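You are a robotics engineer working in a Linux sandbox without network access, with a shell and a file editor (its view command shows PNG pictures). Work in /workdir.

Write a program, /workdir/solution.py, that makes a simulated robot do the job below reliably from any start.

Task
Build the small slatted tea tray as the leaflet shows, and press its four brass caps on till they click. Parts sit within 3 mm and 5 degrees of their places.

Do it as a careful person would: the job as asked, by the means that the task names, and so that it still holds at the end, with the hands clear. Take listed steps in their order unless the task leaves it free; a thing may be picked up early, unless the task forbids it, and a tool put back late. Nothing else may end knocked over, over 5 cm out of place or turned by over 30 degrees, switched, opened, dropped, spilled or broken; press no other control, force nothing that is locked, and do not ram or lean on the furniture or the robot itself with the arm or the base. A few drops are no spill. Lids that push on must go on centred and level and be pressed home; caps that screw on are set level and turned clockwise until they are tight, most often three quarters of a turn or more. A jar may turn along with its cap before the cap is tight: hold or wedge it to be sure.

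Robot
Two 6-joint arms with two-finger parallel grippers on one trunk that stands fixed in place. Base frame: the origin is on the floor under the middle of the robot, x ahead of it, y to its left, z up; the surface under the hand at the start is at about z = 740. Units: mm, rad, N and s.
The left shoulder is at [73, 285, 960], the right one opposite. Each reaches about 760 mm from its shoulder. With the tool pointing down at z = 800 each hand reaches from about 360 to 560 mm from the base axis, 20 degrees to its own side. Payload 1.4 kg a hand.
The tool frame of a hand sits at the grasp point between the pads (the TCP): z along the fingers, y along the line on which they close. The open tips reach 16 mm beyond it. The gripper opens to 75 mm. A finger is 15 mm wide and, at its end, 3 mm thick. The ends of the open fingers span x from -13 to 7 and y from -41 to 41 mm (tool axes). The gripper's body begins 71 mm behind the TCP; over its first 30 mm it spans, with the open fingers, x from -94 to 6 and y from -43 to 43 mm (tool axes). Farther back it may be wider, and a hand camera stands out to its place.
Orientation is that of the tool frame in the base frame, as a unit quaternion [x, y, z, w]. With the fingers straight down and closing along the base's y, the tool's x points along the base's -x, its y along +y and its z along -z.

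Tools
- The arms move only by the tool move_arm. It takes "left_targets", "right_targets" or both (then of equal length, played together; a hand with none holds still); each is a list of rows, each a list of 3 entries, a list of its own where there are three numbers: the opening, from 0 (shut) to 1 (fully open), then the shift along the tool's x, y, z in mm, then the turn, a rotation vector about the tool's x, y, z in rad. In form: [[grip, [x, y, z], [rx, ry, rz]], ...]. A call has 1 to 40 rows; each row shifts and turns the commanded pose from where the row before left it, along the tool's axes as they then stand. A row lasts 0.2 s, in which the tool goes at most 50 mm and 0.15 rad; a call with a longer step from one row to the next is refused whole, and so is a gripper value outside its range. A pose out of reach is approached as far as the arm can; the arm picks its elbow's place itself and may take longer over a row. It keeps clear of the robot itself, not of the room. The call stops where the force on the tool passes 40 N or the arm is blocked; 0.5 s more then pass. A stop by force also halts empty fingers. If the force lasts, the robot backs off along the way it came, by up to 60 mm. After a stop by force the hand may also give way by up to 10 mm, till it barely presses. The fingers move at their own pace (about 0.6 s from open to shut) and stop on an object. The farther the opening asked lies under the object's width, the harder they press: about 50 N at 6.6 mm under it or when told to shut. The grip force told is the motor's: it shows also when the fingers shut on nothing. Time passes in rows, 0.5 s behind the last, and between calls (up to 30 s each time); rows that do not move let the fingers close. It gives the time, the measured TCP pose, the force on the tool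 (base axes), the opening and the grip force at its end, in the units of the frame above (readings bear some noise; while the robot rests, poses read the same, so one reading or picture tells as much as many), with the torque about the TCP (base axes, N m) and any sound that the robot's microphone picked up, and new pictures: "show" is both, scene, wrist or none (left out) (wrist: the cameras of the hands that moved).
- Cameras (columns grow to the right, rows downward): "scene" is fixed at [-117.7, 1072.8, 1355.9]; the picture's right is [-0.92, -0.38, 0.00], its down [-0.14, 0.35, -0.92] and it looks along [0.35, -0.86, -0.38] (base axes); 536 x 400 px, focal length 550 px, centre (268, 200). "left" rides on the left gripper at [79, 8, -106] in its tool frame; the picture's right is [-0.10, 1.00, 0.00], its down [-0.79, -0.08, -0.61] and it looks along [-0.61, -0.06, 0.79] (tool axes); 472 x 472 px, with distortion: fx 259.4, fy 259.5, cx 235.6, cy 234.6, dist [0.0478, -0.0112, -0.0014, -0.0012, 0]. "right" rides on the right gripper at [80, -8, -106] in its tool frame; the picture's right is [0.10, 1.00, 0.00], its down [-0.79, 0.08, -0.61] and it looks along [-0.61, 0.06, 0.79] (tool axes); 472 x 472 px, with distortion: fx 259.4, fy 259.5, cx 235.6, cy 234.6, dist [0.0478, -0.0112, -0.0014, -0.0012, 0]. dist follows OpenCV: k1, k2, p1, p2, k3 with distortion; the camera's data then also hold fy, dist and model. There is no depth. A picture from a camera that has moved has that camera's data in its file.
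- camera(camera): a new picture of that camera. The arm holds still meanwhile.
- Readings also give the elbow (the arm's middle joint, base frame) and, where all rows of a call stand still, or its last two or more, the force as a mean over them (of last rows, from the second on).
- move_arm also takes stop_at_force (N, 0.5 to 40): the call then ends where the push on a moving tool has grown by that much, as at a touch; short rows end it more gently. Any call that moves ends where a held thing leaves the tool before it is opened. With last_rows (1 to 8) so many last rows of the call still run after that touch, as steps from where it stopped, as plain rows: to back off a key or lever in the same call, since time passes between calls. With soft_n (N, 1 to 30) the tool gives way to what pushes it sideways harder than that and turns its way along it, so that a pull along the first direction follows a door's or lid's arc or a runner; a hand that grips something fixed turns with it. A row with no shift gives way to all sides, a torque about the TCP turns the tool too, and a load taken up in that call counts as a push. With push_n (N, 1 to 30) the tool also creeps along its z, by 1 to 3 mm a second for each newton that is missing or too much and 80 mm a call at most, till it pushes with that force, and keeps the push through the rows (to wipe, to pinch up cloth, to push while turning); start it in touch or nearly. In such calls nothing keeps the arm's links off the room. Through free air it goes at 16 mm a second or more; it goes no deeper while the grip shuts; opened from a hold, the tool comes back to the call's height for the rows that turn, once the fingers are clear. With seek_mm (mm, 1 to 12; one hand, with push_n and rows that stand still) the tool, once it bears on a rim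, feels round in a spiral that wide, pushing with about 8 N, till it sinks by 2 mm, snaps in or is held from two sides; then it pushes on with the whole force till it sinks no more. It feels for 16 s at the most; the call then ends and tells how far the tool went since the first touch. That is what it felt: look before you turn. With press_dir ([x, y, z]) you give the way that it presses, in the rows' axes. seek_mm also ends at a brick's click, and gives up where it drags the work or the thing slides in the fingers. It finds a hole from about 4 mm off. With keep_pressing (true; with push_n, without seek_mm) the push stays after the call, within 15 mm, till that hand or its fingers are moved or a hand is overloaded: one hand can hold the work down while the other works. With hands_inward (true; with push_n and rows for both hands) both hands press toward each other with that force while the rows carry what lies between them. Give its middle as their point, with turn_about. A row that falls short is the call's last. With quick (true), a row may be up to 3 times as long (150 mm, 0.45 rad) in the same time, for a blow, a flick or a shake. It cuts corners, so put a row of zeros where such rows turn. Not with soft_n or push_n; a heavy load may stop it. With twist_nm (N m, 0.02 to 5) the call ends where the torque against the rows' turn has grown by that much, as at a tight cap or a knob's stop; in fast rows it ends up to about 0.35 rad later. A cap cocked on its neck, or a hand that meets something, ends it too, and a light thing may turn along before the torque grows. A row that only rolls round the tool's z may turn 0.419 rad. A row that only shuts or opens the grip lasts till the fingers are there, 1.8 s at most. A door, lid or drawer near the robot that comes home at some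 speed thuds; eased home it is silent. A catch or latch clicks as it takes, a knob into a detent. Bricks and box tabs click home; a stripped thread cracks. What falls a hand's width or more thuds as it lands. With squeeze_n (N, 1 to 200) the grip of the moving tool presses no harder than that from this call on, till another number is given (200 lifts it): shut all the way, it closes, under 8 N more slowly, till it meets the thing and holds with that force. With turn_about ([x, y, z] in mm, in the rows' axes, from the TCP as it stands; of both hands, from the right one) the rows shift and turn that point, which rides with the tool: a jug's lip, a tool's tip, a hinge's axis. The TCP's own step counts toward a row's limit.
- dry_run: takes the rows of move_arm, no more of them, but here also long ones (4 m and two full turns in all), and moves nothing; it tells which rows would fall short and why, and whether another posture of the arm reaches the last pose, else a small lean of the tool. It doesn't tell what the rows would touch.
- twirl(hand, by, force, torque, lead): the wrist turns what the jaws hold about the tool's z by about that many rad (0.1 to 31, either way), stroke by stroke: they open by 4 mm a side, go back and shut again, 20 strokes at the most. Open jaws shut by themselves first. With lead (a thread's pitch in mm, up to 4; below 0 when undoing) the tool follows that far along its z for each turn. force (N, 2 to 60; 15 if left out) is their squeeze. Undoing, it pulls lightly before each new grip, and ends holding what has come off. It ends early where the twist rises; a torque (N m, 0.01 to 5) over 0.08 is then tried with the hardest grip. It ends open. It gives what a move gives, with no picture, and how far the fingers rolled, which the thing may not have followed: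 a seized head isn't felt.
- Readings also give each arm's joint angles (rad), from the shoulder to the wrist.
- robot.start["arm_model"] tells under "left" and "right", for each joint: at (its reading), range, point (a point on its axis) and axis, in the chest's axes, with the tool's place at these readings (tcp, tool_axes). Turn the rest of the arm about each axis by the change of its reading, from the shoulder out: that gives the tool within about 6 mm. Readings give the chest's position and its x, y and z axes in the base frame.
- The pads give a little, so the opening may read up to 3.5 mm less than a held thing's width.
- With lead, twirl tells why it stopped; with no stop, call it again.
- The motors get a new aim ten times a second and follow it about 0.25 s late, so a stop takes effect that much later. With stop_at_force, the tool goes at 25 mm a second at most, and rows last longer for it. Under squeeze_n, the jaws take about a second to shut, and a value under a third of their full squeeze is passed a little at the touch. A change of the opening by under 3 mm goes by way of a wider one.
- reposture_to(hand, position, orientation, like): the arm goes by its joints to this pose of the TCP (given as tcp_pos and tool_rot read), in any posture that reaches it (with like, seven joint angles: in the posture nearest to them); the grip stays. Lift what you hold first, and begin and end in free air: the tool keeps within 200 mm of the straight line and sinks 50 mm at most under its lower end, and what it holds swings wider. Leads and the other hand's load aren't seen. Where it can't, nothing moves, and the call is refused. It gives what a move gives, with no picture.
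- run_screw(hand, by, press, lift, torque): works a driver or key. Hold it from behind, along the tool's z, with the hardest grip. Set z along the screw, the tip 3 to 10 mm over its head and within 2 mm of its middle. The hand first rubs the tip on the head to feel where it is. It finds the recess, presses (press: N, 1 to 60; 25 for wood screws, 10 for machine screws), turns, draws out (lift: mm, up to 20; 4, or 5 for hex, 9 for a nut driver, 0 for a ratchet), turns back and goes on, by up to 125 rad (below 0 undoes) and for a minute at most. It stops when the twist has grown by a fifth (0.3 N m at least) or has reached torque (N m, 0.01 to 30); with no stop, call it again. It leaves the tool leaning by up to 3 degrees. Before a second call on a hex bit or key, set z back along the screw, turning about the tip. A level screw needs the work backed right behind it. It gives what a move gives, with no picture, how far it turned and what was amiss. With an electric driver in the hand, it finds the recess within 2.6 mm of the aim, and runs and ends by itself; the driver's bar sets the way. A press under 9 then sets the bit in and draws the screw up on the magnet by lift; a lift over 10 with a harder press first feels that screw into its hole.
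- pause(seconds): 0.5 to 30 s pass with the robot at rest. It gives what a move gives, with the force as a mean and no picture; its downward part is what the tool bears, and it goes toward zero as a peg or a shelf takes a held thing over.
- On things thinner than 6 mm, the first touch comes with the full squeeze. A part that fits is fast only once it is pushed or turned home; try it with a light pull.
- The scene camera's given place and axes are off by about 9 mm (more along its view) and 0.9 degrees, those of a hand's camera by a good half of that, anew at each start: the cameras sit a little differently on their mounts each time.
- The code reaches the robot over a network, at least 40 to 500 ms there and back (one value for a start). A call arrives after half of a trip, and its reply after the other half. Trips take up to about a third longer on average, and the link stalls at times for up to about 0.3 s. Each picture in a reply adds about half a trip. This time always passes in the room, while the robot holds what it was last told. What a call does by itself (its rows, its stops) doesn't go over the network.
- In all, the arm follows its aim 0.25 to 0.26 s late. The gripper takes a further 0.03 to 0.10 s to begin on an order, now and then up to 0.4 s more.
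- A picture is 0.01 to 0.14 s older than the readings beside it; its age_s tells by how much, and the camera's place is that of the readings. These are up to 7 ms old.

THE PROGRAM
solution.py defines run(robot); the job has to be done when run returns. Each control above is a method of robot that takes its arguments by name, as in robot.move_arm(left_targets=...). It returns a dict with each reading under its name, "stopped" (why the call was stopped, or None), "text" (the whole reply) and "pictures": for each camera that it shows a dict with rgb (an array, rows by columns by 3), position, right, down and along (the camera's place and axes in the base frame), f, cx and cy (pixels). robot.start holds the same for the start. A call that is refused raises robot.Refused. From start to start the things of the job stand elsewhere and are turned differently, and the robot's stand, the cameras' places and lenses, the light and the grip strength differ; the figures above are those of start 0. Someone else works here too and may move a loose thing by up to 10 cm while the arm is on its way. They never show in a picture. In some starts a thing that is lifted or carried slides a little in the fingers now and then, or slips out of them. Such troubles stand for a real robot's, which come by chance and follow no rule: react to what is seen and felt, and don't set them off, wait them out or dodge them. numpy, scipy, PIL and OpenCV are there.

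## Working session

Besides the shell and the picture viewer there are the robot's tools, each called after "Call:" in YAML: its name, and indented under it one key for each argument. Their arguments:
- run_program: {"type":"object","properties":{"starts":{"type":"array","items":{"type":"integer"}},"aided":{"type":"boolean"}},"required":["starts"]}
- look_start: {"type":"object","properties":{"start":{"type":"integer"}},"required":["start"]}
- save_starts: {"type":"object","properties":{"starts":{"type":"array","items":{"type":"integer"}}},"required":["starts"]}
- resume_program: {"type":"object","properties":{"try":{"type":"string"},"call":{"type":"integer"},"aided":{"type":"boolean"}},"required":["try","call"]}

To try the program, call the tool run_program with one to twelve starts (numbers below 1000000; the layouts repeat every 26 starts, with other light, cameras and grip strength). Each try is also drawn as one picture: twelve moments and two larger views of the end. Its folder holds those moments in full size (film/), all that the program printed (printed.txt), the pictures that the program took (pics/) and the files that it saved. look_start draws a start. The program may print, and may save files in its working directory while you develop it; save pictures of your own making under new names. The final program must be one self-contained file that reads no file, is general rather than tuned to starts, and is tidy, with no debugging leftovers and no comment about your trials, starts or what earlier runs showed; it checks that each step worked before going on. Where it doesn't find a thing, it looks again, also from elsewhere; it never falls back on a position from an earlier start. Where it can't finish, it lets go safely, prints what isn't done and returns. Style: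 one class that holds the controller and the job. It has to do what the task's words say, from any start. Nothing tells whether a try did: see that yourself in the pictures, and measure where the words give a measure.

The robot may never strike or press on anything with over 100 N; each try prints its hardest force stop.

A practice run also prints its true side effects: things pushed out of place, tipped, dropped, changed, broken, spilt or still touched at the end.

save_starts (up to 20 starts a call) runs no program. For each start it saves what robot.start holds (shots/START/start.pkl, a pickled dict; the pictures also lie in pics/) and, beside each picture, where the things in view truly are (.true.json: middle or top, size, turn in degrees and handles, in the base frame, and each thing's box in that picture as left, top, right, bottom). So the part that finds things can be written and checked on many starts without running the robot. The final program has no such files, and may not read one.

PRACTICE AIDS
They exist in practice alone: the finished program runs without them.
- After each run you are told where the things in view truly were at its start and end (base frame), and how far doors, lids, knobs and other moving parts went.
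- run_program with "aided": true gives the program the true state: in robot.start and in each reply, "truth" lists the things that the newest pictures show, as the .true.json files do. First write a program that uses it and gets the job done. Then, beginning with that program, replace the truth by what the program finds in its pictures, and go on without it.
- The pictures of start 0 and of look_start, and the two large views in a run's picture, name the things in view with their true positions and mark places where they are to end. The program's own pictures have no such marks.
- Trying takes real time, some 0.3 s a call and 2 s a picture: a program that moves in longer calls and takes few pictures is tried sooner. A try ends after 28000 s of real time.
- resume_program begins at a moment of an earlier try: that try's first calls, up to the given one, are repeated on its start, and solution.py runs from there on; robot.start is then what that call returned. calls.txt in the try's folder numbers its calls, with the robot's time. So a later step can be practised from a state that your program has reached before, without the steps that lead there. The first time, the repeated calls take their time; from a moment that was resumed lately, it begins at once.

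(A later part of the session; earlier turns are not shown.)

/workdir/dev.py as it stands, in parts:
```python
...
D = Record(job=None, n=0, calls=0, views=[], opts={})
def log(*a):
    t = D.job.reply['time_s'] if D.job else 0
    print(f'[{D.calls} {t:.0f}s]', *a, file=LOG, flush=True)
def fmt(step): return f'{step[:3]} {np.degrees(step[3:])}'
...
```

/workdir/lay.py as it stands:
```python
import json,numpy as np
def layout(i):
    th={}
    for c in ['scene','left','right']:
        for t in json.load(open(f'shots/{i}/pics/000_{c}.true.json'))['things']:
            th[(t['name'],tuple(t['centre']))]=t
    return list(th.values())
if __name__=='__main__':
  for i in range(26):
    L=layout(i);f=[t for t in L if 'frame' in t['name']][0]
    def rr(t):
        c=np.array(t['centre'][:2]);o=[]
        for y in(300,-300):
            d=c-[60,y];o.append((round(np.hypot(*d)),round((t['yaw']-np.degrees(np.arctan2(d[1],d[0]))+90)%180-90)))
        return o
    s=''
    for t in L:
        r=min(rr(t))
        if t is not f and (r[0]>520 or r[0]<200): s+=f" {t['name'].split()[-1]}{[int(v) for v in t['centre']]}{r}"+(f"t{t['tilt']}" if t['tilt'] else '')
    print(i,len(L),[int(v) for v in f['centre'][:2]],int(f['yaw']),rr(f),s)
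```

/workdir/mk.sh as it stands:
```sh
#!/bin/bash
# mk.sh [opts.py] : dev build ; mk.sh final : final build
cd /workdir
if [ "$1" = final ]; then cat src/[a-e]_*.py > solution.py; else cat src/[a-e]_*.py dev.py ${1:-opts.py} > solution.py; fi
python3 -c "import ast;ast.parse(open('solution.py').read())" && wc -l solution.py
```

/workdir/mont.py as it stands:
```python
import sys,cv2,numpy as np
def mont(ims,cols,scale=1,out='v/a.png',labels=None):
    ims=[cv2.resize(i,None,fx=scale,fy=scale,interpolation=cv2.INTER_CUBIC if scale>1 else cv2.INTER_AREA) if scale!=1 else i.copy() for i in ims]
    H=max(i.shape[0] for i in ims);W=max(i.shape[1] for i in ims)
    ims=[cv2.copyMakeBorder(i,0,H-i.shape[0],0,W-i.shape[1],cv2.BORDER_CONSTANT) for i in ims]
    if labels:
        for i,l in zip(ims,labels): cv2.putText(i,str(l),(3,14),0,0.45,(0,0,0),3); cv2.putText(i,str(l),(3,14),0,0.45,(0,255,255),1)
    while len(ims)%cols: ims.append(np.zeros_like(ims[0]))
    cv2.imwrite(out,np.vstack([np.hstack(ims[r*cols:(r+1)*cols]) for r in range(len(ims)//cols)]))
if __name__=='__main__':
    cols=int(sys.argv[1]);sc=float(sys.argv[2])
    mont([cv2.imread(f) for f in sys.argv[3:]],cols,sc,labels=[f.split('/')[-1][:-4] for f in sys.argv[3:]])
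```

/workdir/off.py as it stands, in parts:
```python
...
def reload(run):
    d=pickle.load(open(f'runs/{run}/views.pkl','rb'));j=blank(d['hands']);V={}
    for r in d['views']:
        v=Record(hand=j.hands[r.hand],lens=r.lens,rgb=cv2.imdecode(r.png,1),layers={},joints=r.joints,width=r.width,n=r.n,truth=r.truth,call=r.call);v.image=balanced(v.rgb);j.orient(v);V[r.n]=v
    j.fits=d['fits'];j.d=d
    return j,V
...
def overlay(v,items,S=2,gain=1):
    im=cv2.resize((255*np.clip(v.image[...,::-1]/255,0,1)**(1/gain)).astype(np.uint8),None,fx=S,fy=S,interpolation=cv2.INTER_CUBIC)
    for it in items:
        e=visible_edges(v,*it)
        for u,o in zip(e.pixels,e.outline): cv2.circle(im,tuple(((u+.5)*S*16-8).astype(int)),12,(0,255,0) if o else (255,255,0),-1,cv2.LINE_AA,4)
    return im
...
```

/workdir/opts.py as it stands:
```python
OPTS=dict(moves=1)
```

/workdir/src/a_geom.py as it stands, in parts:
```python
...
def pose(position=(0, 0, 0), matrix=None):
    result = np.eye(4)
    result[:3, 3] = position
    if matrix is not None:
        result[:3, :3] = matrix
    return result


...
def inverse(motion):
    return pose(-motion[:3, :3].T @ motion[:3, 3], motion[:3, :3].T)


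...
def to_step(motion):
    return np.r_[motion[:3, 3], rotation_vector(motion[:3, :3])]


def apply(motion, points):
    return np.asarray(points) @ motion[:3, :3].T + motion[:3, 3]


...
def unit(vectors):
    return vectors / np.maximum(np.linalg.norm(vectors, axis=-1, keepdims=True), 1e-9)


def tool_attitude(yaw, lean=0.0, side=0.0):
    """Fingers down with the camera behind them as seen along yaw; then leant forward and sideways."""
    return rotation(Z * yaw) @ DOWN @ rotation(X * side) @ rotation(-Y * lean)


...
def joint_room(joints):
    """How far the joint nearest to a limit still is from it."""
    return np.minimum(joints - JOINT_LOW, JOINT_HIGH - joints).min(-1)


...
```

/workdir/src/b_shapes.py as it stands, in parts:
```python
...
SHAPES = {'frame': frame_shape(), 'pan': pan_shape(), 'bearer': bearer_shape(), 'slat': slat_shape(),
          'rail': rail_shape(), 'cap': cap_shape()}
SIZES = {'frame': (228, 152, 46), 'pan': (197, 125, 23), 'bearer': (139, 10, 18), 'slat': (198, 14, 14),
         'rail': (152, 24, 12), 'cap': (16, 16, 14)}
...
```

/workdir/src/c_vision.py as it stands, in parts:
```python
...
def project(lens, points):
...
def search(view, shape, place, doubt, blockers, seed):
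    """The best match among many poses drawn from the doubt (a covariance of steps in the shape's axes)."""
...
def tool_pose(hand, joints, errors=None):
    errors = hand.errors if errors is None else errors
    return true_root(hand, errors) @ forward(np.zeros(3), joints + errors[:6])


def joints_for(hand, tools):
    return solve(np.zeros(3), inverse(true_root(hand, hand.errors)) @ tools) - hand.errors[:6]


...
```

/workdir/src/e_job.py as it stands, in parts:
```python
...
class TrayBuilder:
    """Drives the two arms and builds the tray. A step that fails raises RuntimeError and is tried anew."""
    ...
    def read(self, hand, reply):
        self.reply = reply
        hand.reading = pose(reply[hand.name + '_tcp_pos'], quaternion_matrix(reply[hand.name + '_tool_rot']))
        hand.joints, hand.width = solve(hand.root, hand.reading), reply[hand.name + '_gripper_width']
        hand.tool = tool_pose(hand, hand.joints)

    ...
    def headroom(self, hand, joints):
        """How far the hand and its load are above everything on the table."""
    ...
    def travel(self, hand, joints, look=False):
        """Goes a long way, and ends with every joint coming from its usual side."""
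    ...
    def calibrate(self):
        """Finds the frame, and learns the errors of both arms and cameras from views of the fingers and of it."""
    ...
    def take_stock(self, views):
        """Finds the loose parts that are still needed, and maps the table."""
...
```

```bash
cd /workdir && ls runs | tail -5 && cut -c1-230 runs/016_start8/log.txt | grep -v "^.*call " | head -120
```

```text
015_start5
016_start12
016_start5
016_start6
016_start8
[48 160s] stock pan[539, -259, 752]:1.51 slat[313, 271, 745]:2.14 slat[531, 273, 746]:2.13 slat[356, 272, 746]:2.08 slat[399, 272, 746]:2.08 slat[445, 272, 746]:2.06 rail[383, -262, 746]:2.03 slat[488, 274, 745]:1.99 rail[443, -23
[48 160s] frame [401.4   4.5 739.9] 125.09126225622369
[48 160s] PICK bearer left cost 1.3 at [577.8  46.  743.1] tool [23.1  1.6 20.6] z [-18.   -7.6] spot None
[49 166s]   v39 bearer sup 0.86 col 0.97 n 98 moved [-0.9 -2.  -3.1] [-1.   4.1 -1.5] sd [0.5 0.1 0.6] 
[54 177s]   v40 bearer sup 0.90 col 0.95 n 97 moved [-0.3 -0.6  1.5] [ 0.2 -0.  -0. ] sd [0.5 0.1 0.4] 
[61 192s]   v41 bearer sup 0.84 col 0.96 n 43 moved [-1.   0.2  0.2] [-0.   0.1 -0.3] sd [0.5 0.2 0.4] 
[62 198s]   v42 bearer sup 0.80 col 0.98 n 43 moved [ 1.6 -0.2 -1.5] [-0.1 -3.1  0.1] sd [0.6 0.1 0.4] 
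[62 198s]   v42 frame sup 0.85 col 0.77 n 164 moved [0.2 0.1 0.2] [ 0.  -0.1  0.1] sd [0.1 0.1 0.1] 
[63 200s] joints [-0.8  0.6  1.8  0.6  0.3  1.4]
[65 203s]   v43 bearer sup 0.81 col 0.96 n 44 moved [-0.1 -0.  -0. ] [-0.1  0.1  0.1] sd [0.5 0.1 0.3] 
[65 203s]   v43 frame sup 0.88 col 0.83 n 150 moved [-0.1  0.4 -0.1] [-0.1 -0.1 -0. ] sd [0.1 0.1 0.1] 
[68 210s] TRY A 0 | [-0.5 -0.3 24.6] [-0.1 -0.2  0.2] | [-0.4  0.7 20.6] | [-0.4  0.7 20.6] [ 0.1 -0.2  0.1] | [-0.4  0.7 20.6]
[71 216s]   v44 bearer sup 0.83 col 0.96 n 45 moved [-0.  -0.1 -0. ] [-0.1 -0.   0.1] sd [0.5 0.1 0.3] 
[71 216s]   v44 frame sup 0.90 col 0.83 n 150 moved [ 0.2  0.1 -0.1] [ 0.  -0.   0.1] sd [0.1 0.1 0.1] 
[74 225s] TRY B 0 | [-0.1  0.6 25.1] [ 0.1  0.2 -0. ] | [-0.   0.9 20.9] | [-2.9  2.8 21.4] [ 1.1  0.  -0.1] | [-2.9  2.8 21.4]
[77 230s]   v45 bearer sup 0.80 col 0.96 n 45 moved [-0.1 -0.1 -0.1] [-0.1 -0.   0. ] sd [0.5 0.1 0.3] 
[77 230s]   v45 frame sup 0.91 col 0.82 n 150 moved [-0.  -0.3  0.1] [-0.   0.1 -0. ] sd [0.1 0.1 0.1] 
[81 238s] TRY C 2 | [-1.7  0.  28.8] [ 0.1  3.  -0.1] | [-2.   0.2 21.4] | [-1.1 -0.  15.8] [ 0.2  0.  -0. ] | [-1.3 -0.5  3. ]
[84 244s]   v46 bearer sup 0.84 col 0.96 n 45 moved [-0.5  0.   0.8] [-0.   1.3  0. ] sd [0.5 0.1 0.4] 
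[84 244s]   v46 frame sup 0.89 col 0.83 n 150 moved [-0.   0.1  0.1] [0.  0.  0.1] sd [0.1 0.1 0.1] 
[89 256s] TRY D 2 | [-0.6 -2.6 28.1] [-12.1   1.4  -0. ] | [-1.  -2.1 17.8] | [-1.7  0.4 16.2] [ 0.2  0.  -0.2] | [-1.7 -0.3  2.3]
[92 261s]   v47 bearer sup 0.85 col 0.91 n 45 moved [ 0.1 -0.   1.3] [-0.  1. -0.] sd [0.5 0.1 0.3] 
[92 261s]   v47 frame sup 0.88 col 0.83 n 149 moved [ 0.2  0.  -0.3] [-0.1 -0.  -0.1] sd [0.1 0.1 0.1] 
[95 268s] TRY A 0 | [-0.3  0.6 25.1] [-0.1  0.1 -0.2] | [-0.3  0.7 21.1] | [-0.3  0.7 21.1] [ 0.3  0.2 -0.1] | [-0.3  0.7 21.1]
[98 274s]   v48 bearer sup 0.83 col 0.90 n 46 moved [ 1.1 -0.  -0.6] [0.  0.2 0.1] sd [0.6 0.1 0.4] 
[98 274s]   v48 frame sup 0.87 col 0.83 n 147 moved [ 0.  -0.1  0.1] [0. 0. 0.] sd [0.1 0.1 0.1] 
[102 282s] TRY B 2 | [ 1.1  0.3 24.9] [ 0.3 -0.1  0.1] | [ 0.4  0.3 15.4] | [ 0.4  0.3 15.4] [ 0.3 -0.1  0.2] | [0.4 0.1 3. ]
[105 288s]   v49 bearer sup 0.83 col 0.91 n 47 moved [-0.1 -0.  -0. ] [ 0.   0.  -0.1] sd [0.6 0.1 0.4] 
[105 288s]   v49 frame sup 0.89 col 0.82 n 147 moved [ 0.  -0.1 -0.2] [-0.  -0.1  0.1] sd [0.1 0.1 0.1] 
[109 297s] TRY C 0 | [-1.6  0.2 29.2] [-0.1  2.8  0.2] | [-1.4  0.8 23.7] | [-1.7  1.7 21.1] [ 0.5  0.4 -0.1] | [-1.7  1.7 21.1]
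[112 302s]   v50 bearer sup 0.79 col 0.90 n 44 moved [-0.7  0.   1.3] [-0.   0.4 -0. ] sd [0.5 0.1 0.3] 
[112 302s]   v50 frame sup 0.88 col 0.83 n 146 moved [-0.   0.2  0.1] [0.1 0.  0. ] sd [0.1 0.1 0.1] 
[117 314s] TRY D 2 | [-0.7 -0.5 28.3] [-12.1   1.2  -0.1] | [-0.4 -1.4 19.4] | [-1.4  0.3 16.6] [0.3 0.2 0.1] | [-1.2 -0.4  2.9]
[120 319s]   v51 bearer sup 0.75 col 0.95 n 44 moved [ 0.7  0.2 -1.9] [ 0.1 -2.3 -0.1] sd [0.5 0.2 0.4] 
[120 319s]   v51 frame sup 0.90 col 0.84 n 145 moved [-0.4 -0.1 -0. ] [-0.1  0.  -0.1] sd [0.1 0.1 0.1] 
[123 326s] TRY A 0 | [ 0.1  0.7 25.5] [ 0.2 -0.3  0.2] | [-0.2  0.8 21.1] | [-0.2  0.8 21.1] [ 0.1 -0.3  0.3] | [-0.2  0.8 21.1]
[126 331s]   v52 bearer sup 0.79 col 0.96 n 45 moved [-0.2 -0.2 -0.2] [-0.1  0.1  0.1] sd [0.5 0.1 0.4] 
[126 331s]   v52 frame sup 0.88 col 0.83 n 150 moved [ 0.3  0.4 -0. ] [ 0.2 -0.1  0. ] sd [0.1 0.1 0.1] 
[130 342s] TRY B 0 | [ 0.1  0.6 24.6] [ 0.2 -0.2  0. ] | [ 0.   0.7 21.2] | [-0.3  1.8 21.6] [ 0.7 -0.1 -0.4] | [-0.3  1.8 21.6]
[133 348s]   v53 bearer sup 0.81 col 0.95 n 45 moved [-0.1 -0.  -0. ] [-0. -0.  0.] sd [0.5 0.1 0.4] 
[133 348s]   v53 frame sup 0.90 col 0.83 n 149 moved [-0.1 -0.1  0.1] [-0.   0.  -0.1] sd [0.1 0.1 0.1] 
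[137 357s] TRY C 0 | [-1.4 -0.4 28.9] [-0.1  3.   0. ] | [-1.7  0.1 21.7] | [-2.1  0.1 18.2] [-0.1  0.8 -0.1] | [-2.1  0.1 18.2]
[140 362s]   v54 bearer sup 0.81 col 0.94 n 45 moved [-0. -0.  0.] [-0.   0.1  0. ] sd [0.5 0.1 0.4] 
[140 362s]   v54 frame sup 0.91 col 0.83 n 150 moved [-0.1  0.   0.1] [-0.  0.  0.] sd [0.1 0.1 0.1] 
[145 374s] TRY D 2 | [-0.3 -1.5 27.1] [-12.    1.3  -0. ] | [-0.5 -1.7 18.5] | [-1.3 -0.2 16.9] [ 0.   0.  -0.3] | [-1.2 -0.2  3. ]
[148 380s]   v55 bearer sup 0.76 col 0.95 n 46 moved [-0.  -0.  -0.1] [-0.  0. -0.] sd [0.5 0.1 0.4] 
[148 380s]   v55 frame sup 0.89 col 0.84 n 150 moved [ 0.2 -0.5 -0.1] [-0.1 -0.1 -0. ] sd [0.1 0.1 0.1] 
[151 387s] TRY A 0 | [-0.1  0.9 23.9] [-0.  -0.1 -0.2] | [ 0.3  0.4 18.2] | [ 0.3  0.4 18.2] [ 0.1 -0.1 -0.1] | [ 0.3  0.4 18.2]
[154 392s]   v56 bearer sup 0.81 col 0.95 n 45 moved [0.  0.  0.1] [-0.  0.  0.] sd [0.5 0.1 0.4] 
[154 392s]   v56 frame sup 0.89 col 0.83 n 148 moved [-0.1  0.3 -0. ] [-0. -0.  0.] sd [0.1 0.1 0.1] 
[158 403s] TRY B 0 | [-0.1  0.3 24.2] [-0.  -0.3  0.1] | [ 0.2  0.6 21.1] | [ 0.   1.4 21.3] [ 0.5 -0.2 -0.2] | [ 0.   1.4 21.3]
[161 408s]   v57 bearer sup 0.79 col 0.96 n 45 moved [-0.1  0.  -0.4] [-0.1 -0.6 -0. ] sd [0.5 0.1 0.3] 
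[161 408s]   v57 frame sup 0.88 col 0.84 n 150 moved [-0.1  0.1  0.2] [ 0.1 -0.   0. ] sd [0.1 0.1 0.1] 
[165 418s] TRY C 0 | [-1.4 -0.6 28.7] [-0.1  2.9 -0.1] | [-1.5  0.4 24.4] | [-1.6  3.  21.1] [0.7 0.1 0. ] | [-1.6  3.  21.1]
[168 424s]   v58 bearer sup 0.81 col 0.96 n 45 moved [-0.  -0.  -0.1] [-0. -0.  0.] sd [0.5 0.1 0.3] 
[168 424s]   v58 frame sup 0.89 col 0.84 n 150 moved [ 0.2  0.  -0.1] [-0.  -0.  -0.1] sd [0.1 0.1 0.1] 
[173 436s] TRY D 2 | [-0.4 -1.9 27.4] [-11.9   1.2  -0. ] | [ 0.4 -2.  17.8] | [-1.1  0.2 16.6] [-0.  -0.1 -0.1] | [-0.8 -0.3  3.9]
[176 441s]   v59 bearer sup 0.82 col 0.94 n 43 moved [-0.4  0.   1.1] [-0.   1.3 -0. ] sd [0.5 0.1 0.4] 
[176 441s]   v59 frame sup 0.91 col 0.83 n 149 moved [-0.3  0.  -0.1] [-0.  0.  0.] sd [0.1 0.1 0.1] 
[178 446s] TRY A 0 | [-0.  -0.2 24.8] [-0.1 -0.5 -0. ] | [ 0.1  0.3 20.9] | [ 0.1  0.3 20.9] [-0.  -0.4 -0. ] | [ 0.1  0.3 20.9]
[181 451s]   v60 bearer sup 0.84 col 0.89 n 45 moved [-0.1 -0.1  1.1] [-0.1  1.2  0. ] sd [0.5 0.1 0.3] 
[181 451s]   v60 frame sup 0.87 col 0.84 n 148 moved [ 0.4 -0.3  0.2] [-0.1 -0.  -0. ] sd [0.1 0.1 0.1] 
[185 462s] TRY B 0 | [-0.6  0.3 24.9] [-0.  -0.  -0.1] | [-0.2  0.8 21.3] | [-1.9  1.9 21.8] [0.5 0.1 0.1] | [-1.9  1.9 21.8]
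[188 468s]   v61 bearer sup 0.81 col 0.91 n 44 moved [ 0.5 -0.   0.7] [-0.1  0.3  0.1] sd [0.5 0.1 0.3] 
[188 468s]   v61 frame sup 0.87 col 0.84 n 146 moved [-0.1 -0.  -0.1] [0.  0.1 0.1] sd [0.1 0.1 0.1] 
[192 477s] TRY C 0 | [-1.1 -0.5 28.1] [0.  2.7 0.1] | [-1.1  0.2 24.4] | [-1.2  1.5 22.2] [ 0.4  0.6 -0. ] | [-1.2  1.5 22.2]
[195 483s]   v62 bearer sup 0.79 col 0.92 n 44 moved [ 0.  -0.1  0. ] [-0.1  0.  -0. ] sd [0.5 0.1 0.3] 
[195 483s]   v62 frame sup 0.87 col 0.84 n 147 moved [ 0.2  0.1 -0.1] [ 0.  -0.1 -0.1] sd [0.1 0.1 0.1] 
[199 492s] TRY D 0 | [ 0.1 -0.7 27.9] [-11.6   1.2  -0.1] | [-1.1 -1.7 22. ] | [-1.4 -0.6 23.3] [-0.1  0.4  0.1] | [-1.4 -0.6 23.3]
[203 500s]   v63 bearer sup 0.82 col 0.92 n 44 moved [-0. -0. -0.] [-0.1  0.   0. ] sd [0.5 0.1 0.3] 
[203 500s]   v63 frame sup 0.87 col 0.84 n 146 moved [-0.1 -0.4 -0.2] [-0.1 -0.1  0. ] sd [0.1 0.1 0.1] 
[206 507s] TRY A 0 | [ 0.6  0.5 24.2] [ 0.2 -0.3  0.2] | [ 0.3  0.9 22.5] | [ 0.3  0.9 22.5] [ 0.4 -0.1  0.2] | [ 0.3  0.9 22.5]
[209 512s]   v64 bearer sup 0.80 col 0.95 n 47 moved [ 0.8  0.  -1.5] [-0.  -1.9 -0. ] sd [0.5 0.1 0.4] 
[209 512s]   v64 frame sup 0.89 col 0.84 n 146 moved [-0.2  0.1  0.2] [0.  0.1 0.1] sd [0.1 0.1 0.1] 
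[212 521s] TRY B 0 | [ 0.6  0.1 24.9] [ 0.  -0.1 -0.1] | [ 0.6 -0.1 21.9] | [ 0.3  1.2 22.2] [ 0.4 -0.5 -0.4] | [ 0.3  1.2 22.2]
[215 526s]   v65 bearer sup 0.78 col 0.93 n 45 moved [-0.4 -0.   1.2] [ 0.   1.3 -0. ] sd [0.5 0.1 0.4] 
[215 526s]   v65 frame sup 0.87 col 0.83 n 150 moved [-0.1  0.3  0. ] [ 0.   0.1 -0.1] sd [0.1 0.1 0.1] 
[218 533s] TRY C 0 | [-1.4  0.2 28.9] [-0.   2.7  0. ] | [-1.5  0.3 25.1] | [-1.6  2.4 21.9] [ 0.6 -0.  -0.2] | [-1.6  2.4 21.9]
[221 538s]   v66 bearer sup 0.83 col 0.92 n 44 moved [-0.1  0.   0.7] [0.1 0.7 0. ] sd [0.5 0.1 0.3] 
[221 538s]   v66 frame sup 0.84 col 0.83 n 148 moved [ 0.1  0.1 -0.2] [-0.  -0.1  0. ] sd [0.1 0.1 0.1] 
[226 550s] TRY D 2 | [-1.  -1.4 27.9] [-11.9   1.4   0.1] | [ 0.1 -1.4 20.6] | [-1.   0.2 16.3] [ 0.1 -0.1  0.2] | [-0.9 -0.2  2.6]
[229 556s]   v67 bearer sup 0.80 col 0.91 n 45 moved [-0.   0.   0.1] [0.  0.3 0. ] sd [0.5 0.1 0.3] 
[229 556s]   v67 frame sup 0.87 col 0.84 n 146 moved [-0.1 -0.3  0.2] [-0.1 -0.  -0.1] sd [0.1 0.1 0.1] 
[231 560s] TRY A 0 | [ 0.1 -0.2 23.8] [-0.1 -0.4  0.1] | [ 0.1  0.1 21.1] | [ 0.1  0.1 21.1] [-0.  -0.3  0.1] | [ 0.1  0.1 21.1]
[234 565s]   v68 bearer sup 0.79 col 0.91 n 44 moved [0.1 0.  0.1] [ 0.  -0.1 -0. ] sd [0.5 0.1 0.3] 
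[234 565s]   v68 frame sup 0.86 col 0.84 n 146 moved [ 0.1  0.3 -0.1] [0.1 0.1 0. ] sd [0.1 0.1 0.1] 
[238 576s] TRY B 0 | [-0.3 -0.3 24.8] [ 0.2 -0.3  0.2] | [-0.4  0.2 21.3] | [-0.4  0.4 21.8] [ 0.4 -0.4  0.2] | [-0.4  0.4 21.8]
[241 582s]   v69 bearer sup 0.83 col 0.89 n 44 moved [0.1 0.  0.1] [-0.1 -0.1 -0. ] sd [0.5 0.1 0.3] 
[241 582s]   v69 frame sup 0.84 col 0.83 n 147 moved [-0.1 -0.3  0.1] [-0.2  0.1  0. ] sd [0.1 0.1 0.1] 
[245 591s] TRY C 0 | [-1.4 -0.5 28.9] [ 0.1  2.8 -0. ] | [-1.7  0.  20.9] | [-1.4 -0.2 19.9] [-0.1  0.6  0. ] | [-1.4 -0.2 19.9]
[248 596s]   v70 bearer sup 0.79 col 0.94 n 45 moved [ 0.4 -0.1  0.3] [-0.   0.3  0.1] sd [0.4 0.1 0.4] 
[248 596s]   v70 frame sup 0.82 col 0.84 n 146 moved [ 0.   0.1 -0. ] [ 0.1 -0.1 -0. ] sd [0.1 0.1 0.1] 
[252 606s] TRY D 0 | [-0.4 -2.  26.8] [-11.9   1.1  -0.2] | [-0.4 -1.3 22.7] | [-1.2 -0.1 21.2] [-0.1  0.6  0.2] | [-1.2 -0.1 21.2]
[255 612s]   v71 bearer sup 0.82 col 0.93 n 45 moved [0.1 0.  0.3] [ 0.   0.2 -0. ] sd [0.5 0.1 0.4] 
[255 612s]   v71 frame sup 0.82 col 0.83 n 146 moved [ 0.2 -0.   0.1] [-0.1 -0.1  0.1] sd [0.1 0.1 0.1] 
[257 616s] TRY A 0 | [-0.  -0.2 24.8] [-0.1 -0.4  0.1] | [-0.1  0.3 22.1] | [-0.1  0.3 22.1] [ 0.2 -0.4  0.1] | [-0.1  0.3 22.1]
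[260 621s]   v72 bearer sup 0.80 col 0.85 n 47 moved [ 0.2 -0.   0.1] [ 0.   1.3 -0. ] sd [0.5 0.1 0.4] 
[260 621s]   v72 frame sup 0.85 col 0.83 n 148 moved [ 0.2 -0.2  0. ] [ 0.1 -0.  -0. ] sd [0.1 0.1 0.1] 
[264 632s] TRY B 0 | [ 0.4 -0.1 23.6] [ 0.  -0.6  0.2] | [ 0.2  0.2 20.8] | [-0.1  0.5 21.2] [ 0.6 -0.5  0.1] | [-0.1  0.5 21.2]
[267 638s]   v73 bearer sup 0.81 col 0.88 n 47 moved [ 0.5  0.2 -1. ] [ 0.  -1.1 -0.2] sd [0.6 0.1 0.4] 
[267 638s]   v73 frame sup 0.80 col 0.81 n 147 moved [-0.   0.2 -0.4] [-0.   0.  -0.1] sd [0.1 0.1 0.1] 
[271 648s] TRY C 0 | [-1.4  0.1 28. ] [0.3 2.7 0.1] | [-1.5  1.  25.4] | [-1.6  1.9 22.1] [ 0.6 -0.1 -0.3] | [-1.6  1.9 22.1]
[274 653s]   v74 bearer sup 0.84 col 0.89 n 47 moved [-1.1 -0.1  0.8] [0.  0.6 0.1] sd [0.5 0.1 0.4] 
[274 653s]   v74 frame sup 0.82 col 0.82 n 148 moved [-0.3 -0.1  0.1] [0.1 0.1 0.1] sd [0.1 0.1 0.1] 
[278 663s] TRY D 0 | [-1.  -1.9 27.3] [-11.9   1.1  -0. ] | [-0.5 -1.3 23.8] | [-1.5  0.1 22.4] [0.1 0.6 0. ] | [-1.5  0.1 22.4]
```

```bash
cd /workdir && cat > t14.py <<'E'
exec(open('off.py').read())
j,V=reload('016_start8')
ims=[]
for n in (41,43,49):
    f=[f for f in j.fits if f.n==n and f.kind=='bearer'][0];v=V[n]
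    print(n,fmt(to_step(inverse(tool_pose(v.hand,v.joints))@f.place)) if 0 else to_step(inverse(tool_pose(v.hand,v.joints))@f.place))
    im=overlay(v,[(SHAPES['bearer'],inverse(v.camera)@f.place)],S=4)
    raw=overlay(v,[],S=4)
    ims+= [raw[:1400,780:1060],im[:1400,780:1060]]
mont(ims,6)
E
python3 t14.py
```

```text
41 [-16.85  -0.28  26.1   -3.09  -0.06   0.54]
43 [-15.01  -0.01  27.2   -2.43  -0.72   1.86]
49 [-14.96   0.18  25.78   3.13  -0.23  -0.02]
```

View /workdir/v/a.png

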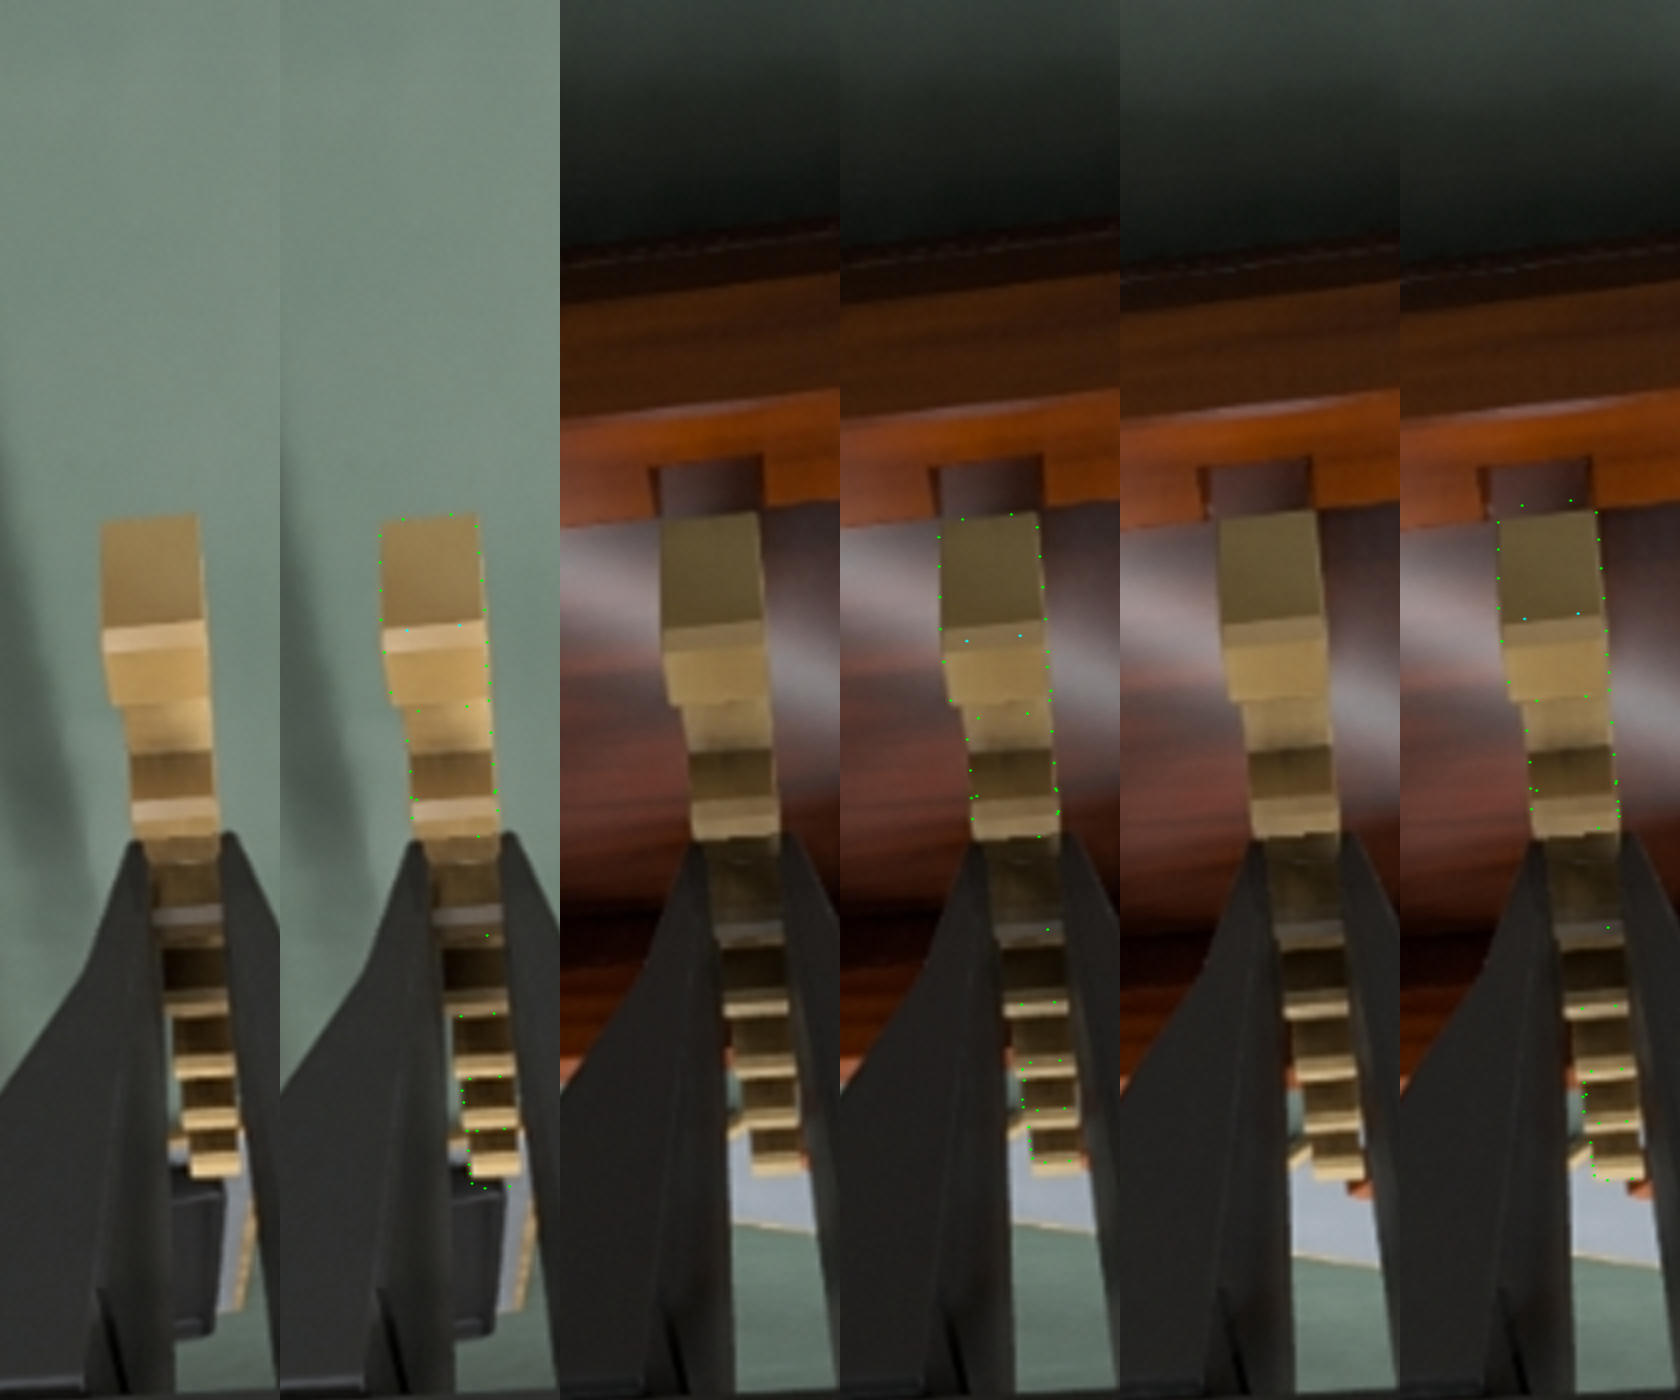

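```bash
cd /workdir && ls -la runs/016_start5 runs/016_start6 | head -20; cat > o4.py <<'E'
def main(j):
    j.take_stock(j.calibrate())
    D.opts['moves']=0
    T=[t for t in D.alltruth.values()]
    done=set()
    todo=[]
    for t in T:
        k=t['name'].split()[-1]
        if k in SIZES and k not in('frame','slat') and (k,t['tilt']>45,t['tilt']>135) not in done and min(np.hypot(t['centre'][0]-60,abs(t['centre'][1])-300),999)<560:
            done.add((k,t['tilt']>45,t['tilt']>135));todo.append((k,t))
    for k,t in todo:
        c=np.array(t['centre'],float);hand=j.hands[int(c[1]<0)];hand.grip=1.;yaw=np.radians(t['yaw'])
        for az,el in ((np.pi/2,25),(np.pi/2,60),(0,30),(np.pi/4,85)):
            best=None
            for _ in range(3000):
                A=tool_attitude(j.random.uniform(-2.5,2.5),j.random.uniform(-.6,.75),j.random.uniform(-.6,.6))
                d=j.random.uniform(100,220);ray=A@unit(np.array([j.random.uniform(-.55,-.1),j.random.uniform(-.3,.3),.9]))
                tool=pose(c-ray*d-A@hand.given_mount[:3,3],A);q=joints_for(hand,tool)
                if joint_room(q)<.1: continue
                e=np.degrees(np.arcsin(-ray[2]));a=(np.arctan2(ray[1],ray[0])-yaw-az+np.pi/2)%np.pi-np.pi/2
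                cost=d/30+abs(e-el)/6+abs(a)*4*(el<80)
                if (best is None or cost<best[0]) and j.headroom(hand,q)>10: best=cost,q,d,e
            v=j.travel(hand,best[1],look=True);log('CLOSE',v.n,k,t,best[2:])
_rd=TrayBuilder.read
D.alltruth={}
def rd(s,h,r):
    _rd(s,h,r)
    for t in r.get('truth') or []: D.alltruth[t['name'],tuple(t['centre'])]=t
TrayBuilder.read=rd
OPTS=dict(main=main)
E
./mk.sh o4.py
```

```text
runs/016_start5:
total 92
drwxr-xr-x  4 agent agent  4096 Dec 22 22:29 .
drwxr-xr-x 38 agent agent  4096 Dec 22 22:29 ..
drwxr-xr-x  2 agent agent  4096 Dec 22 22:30 .link
-rw-r--r--  1 agent agent     0 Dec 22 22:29 log.txt
drwxr-xr-x  2 agent agent  4096 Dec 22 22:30 pics
-rw-r--r--  1 agent agent     0 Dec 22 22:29 printed.txt
-rw-r--r--  1 agent agent 74148 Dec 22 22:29 solution.py

runs/016_start6:
total 92
drwxr-xr-x  4 agent agent  4096 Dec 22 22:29 .
drwxr-xr-x 38 agent agent  4096 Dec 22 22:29 ..
drwxr-xr-x  2 agent agent  4096 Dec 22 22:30 .link
-rw-r--r--  1 agent agent     0 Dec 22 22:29 log.txt
drwxr-xr-x  2 agent agent  4096 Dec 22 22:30 pics
-rw-r--r--  1 agent agent     0 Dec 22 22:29 printed.txt
-rw-r--r--  1 agent agent 74148 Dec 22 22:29 solution.py
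1425 solution.py
```

Call:
run_program:
  starts: [24,19]
  aided: true

```text
start 24: the program ran to its end; ended at 272 s after 71 calls; force stops 0; side effects: none; picture: runs/017_start24/film.png
truly, at the start (base frame, mm): tea tray frame middle [498.0, -39.0, 773.0], turned -86.0 degrees; small drip pan middle [540.0, -310.0, 759.0], turned -90.0 degrees; tray slat middle [315.0, 220.0, 755.0], turned -90.0 degrees; tray slat middle [358.0, 220.0, 755.0], turned -90.0 degrees; tray slat middle [401.0, 220.0, 755.0], turned -90.0 degrees; tray slat middle [444.0, 220.0, 755.0], turned -90.0 degrees; tray slat middle [485.0, 202.0, 755.0], turned -96.0 degrees; tray slat middle [530.0, 220.0, 755.0], turned -90.0 degrees; notched bearer middle [574.0, 251.0, 757.0], turned 92.0 degrees; end rail middle [433.0, -310.0, 754.0], turned -90.0 degrees; notched bearer middle [634.0, 315.0, 757.0], turned 81.0 degrees; end rail middle [347.0, -75.0, 746.0], turned 110.0 degrees; brass cap middle [629.0, -292.0, 747.0], turned -87.0 degrees; brass cap middle [393.0, -442.0, 748.0], turned 0.0 degrees; brass cap middle [398.0, -168.0, 747.0], turned -63.0 degrees; brass cap middle [287.0, -328.0, 748.0], turned 91.0 degrees
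truly, at the end (base frame, mm): tea tray frame middle [498.0, -39.0, 773.0], turned -86.0 degrees; small drip pan middle [540.0, -310.0, 759.0], turned -90.0 degrees; tray slat middle [315.0, 220.0, 755.0], turned -90.0 degrees; tray slat middle [358.0, 220.0, 755.0], turned -90.0 degrees; tray slat middle [401.0, 220.0, 755.0], turned -90.0 degrees; tray slat middle [444.0, 220.0, 755.0], turned -90.0 degrees; tray slat middle [485.0, 202.0, 755.0], turned -96.0 degrees; tray slat middle [530.0, 220.0, 755.0], turned -90.0 degrees; notched bearer middle [574.0, 251.0, 757.0], turned 92.0 degrees; end rail middle [433.0, -310.0, 754.0], turned -90.0 degrees; notched bearer middle [634.0, 315.0, 757.0], turned 81.0 degrees; end rail middle [347.0, -75.0, 746.0], turned 110.0 degrees; brass cap middle [393.0, -442.0, 748.0], turned 0.0 degrees; brass cap middle [398.0, -168.0, 747.0], turned -63.0 degrees; pan board middle [460.0, -310.0, 744.0], turned -90.0 degrees; checked towel middle [394.0, 600.0, 762.0], its own corners [[302.0, 699.0, 771.0], [302.0, 493.0, 774.0], [489.0, 506.0, 746.0], [500.0, 717.0, 746.0]], 36% lying open
filled --------------- 272.2 71

start 19: the program ran to its end; ended at 280 s after 68 calls; force stops 0; side effects: none; picture: runs/017_start19/film.png
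truly, at the start (base frame, mm): tea tray frame middle [467.0, -10.0, 773.0], turned -92.0 degrees; small drip pan middle [490.0, -260.0, 759.0], turned -90.0 degrees; tray slat middle [259.0, 173.0, 755.0], turned 101.0 degrees; tray slat middle [308.0, 270.0, 755.0], turned -90.0 degrees; tray slat middle [351.0, 270.0, 755.0], turned -90.0 degrees; tray slat middle [394.0, 270.0, 755.0], turned -90.0 degrees; tray slat middle [431.0, 275.0, 755.0], turned 85.0 degrees; tray slat middle [614.0, 333.0, 747.0], turned 92.0 degrees; notched bearer middle [497.0, 224.0, 757.0], turned -103.0 degrees; end rail middle [280.0, -18.0, 746.0], turned -128.0 degrees; notched bearer middle [565.0, 270.0, 757.0], turned -90.0 degrees; end rail middle [340.0, -421.0, 751.0], turned 82.0 degrees; brass cap middle [350.0, 76.0, 747.0], turned -58.0 degrees; brass cap middle [391.0, -291.0, 755.0], turned -106.0 degrees; brass cap middle [398.0, -222.0, 755.0], turned 76.0 degrees; brass cap middle [441.0, -386.0, 747.0], turned -43.0 degrees
truly, at the end (base frame, mm): tea tray frame middle [467.0, -10.0, 773.0], turned -92.0 degrees; small drip pan middle [490.0, -260.0, 759.0], turned -90.0 degrees; tray slat middle [259.0, 173.0, 755.0], turned 101.0 degrees; tray slat middle [308.0, 270.0, 755.0], turned -90.0 degrees; tray slat middle [351.0, 270.0, 755.0], turned -90.0 degrees; tray slat middle [394.0, 270.0, 755.0], turned -90.0 degrees; tray slat middle [431.0, 275.0, 755.0], turned 85.0 degrees; tray slat middle [614.0, 333.0, 747.0], turned 92.0 degrees; notched bearer middle [497.0, 224.0, 757.0], turned -103.0 degrees; end rail middle [280.0, -18.0, 746.0], turned -128.0 degrees; notched bearer middle [565.0, 270.0, 757.0], turned -90.0 degrees; end rail middle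 [340.0, -421.0, 751.0], turned 82.0 degrees; brass cap middle [350.0, 76.0, 747.0], turned -58.0 degrees; brass cap middle [391.0, -291.0, 755.0], turned -106.0 degrees; brass cap middle [441.0, -386.0, 747.0], turned -43.0 degrees; slat board middle [415.0, 270.0, 744.0], turned -90.0 degrees
filled --------------- 279.4 68
```

```bash
cd /workdir && grep -h CLOSE runs/017_start24/log.txt | cut -c1-50,200-300 | head -3; cat > t15.py <<'E'
exec(open('off.py').read())
import re
ims=[];lab=[]
for run in ('017_start24','017_start19'):
    j,V=reload(run)
    for l in open(f'runs/{run}/log.txt'):
        if 'CLOSE' not in l: continue
        m=re.search(r'CLOSE (\d+) (\w+) (\{.*\})',l);n=int(m[1]);t=eval(m[3]);v=V[n]
        if m[2]!='cap': continue
        u=project(v.lens,apply(inverse(v.camera),t['centre'])).astype(int)
        im=overlay(v,[],S=4)
        im=cv2.copyMakeBorder(im,200,200,200,200,0)[u[1]*4+200-130:u[1]*4+200+130,u[0]*4+200-130:u[0]*4+200+130]
        ims.append(im);lab.append(f"{run[-2:]} {n} tilt {t['tilt']}")
mont(ims,4,labels=lab)
ims=[];lab=[]
for run in ('017_start24','017_start19'):
    j,V=reload(run)
    for l in open(f'runs/{run}/log.txt'):
        if 'CLOSE' not in l: continue
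        m=re.search(r'CLOSE (\d+) (\w+) (\{.*\})',l);n=int(m[1]);t=eval(m[3]);v=V[n]
        if m[2]=='cap': continue
        ims.append(overlay(v,[],S=1)[:330]);lab.append(f"{run[-2:]} {n} {m[2]}")
mont(ims,4,.8,labels=lab,out='v/b.png')
E
python3 t15.py
```

```text
[50 172s] CLOSE 39 pan {'name': 'small drip pan', 4(31.99749980374018))
[51 176s] CLOSE 40 pan {'name': 'small drip pan', 4(60.137063400867405))
[52 181s] CLOSE 41 pan {'name': 'small drip pan', 4(36.20613472853258))
```

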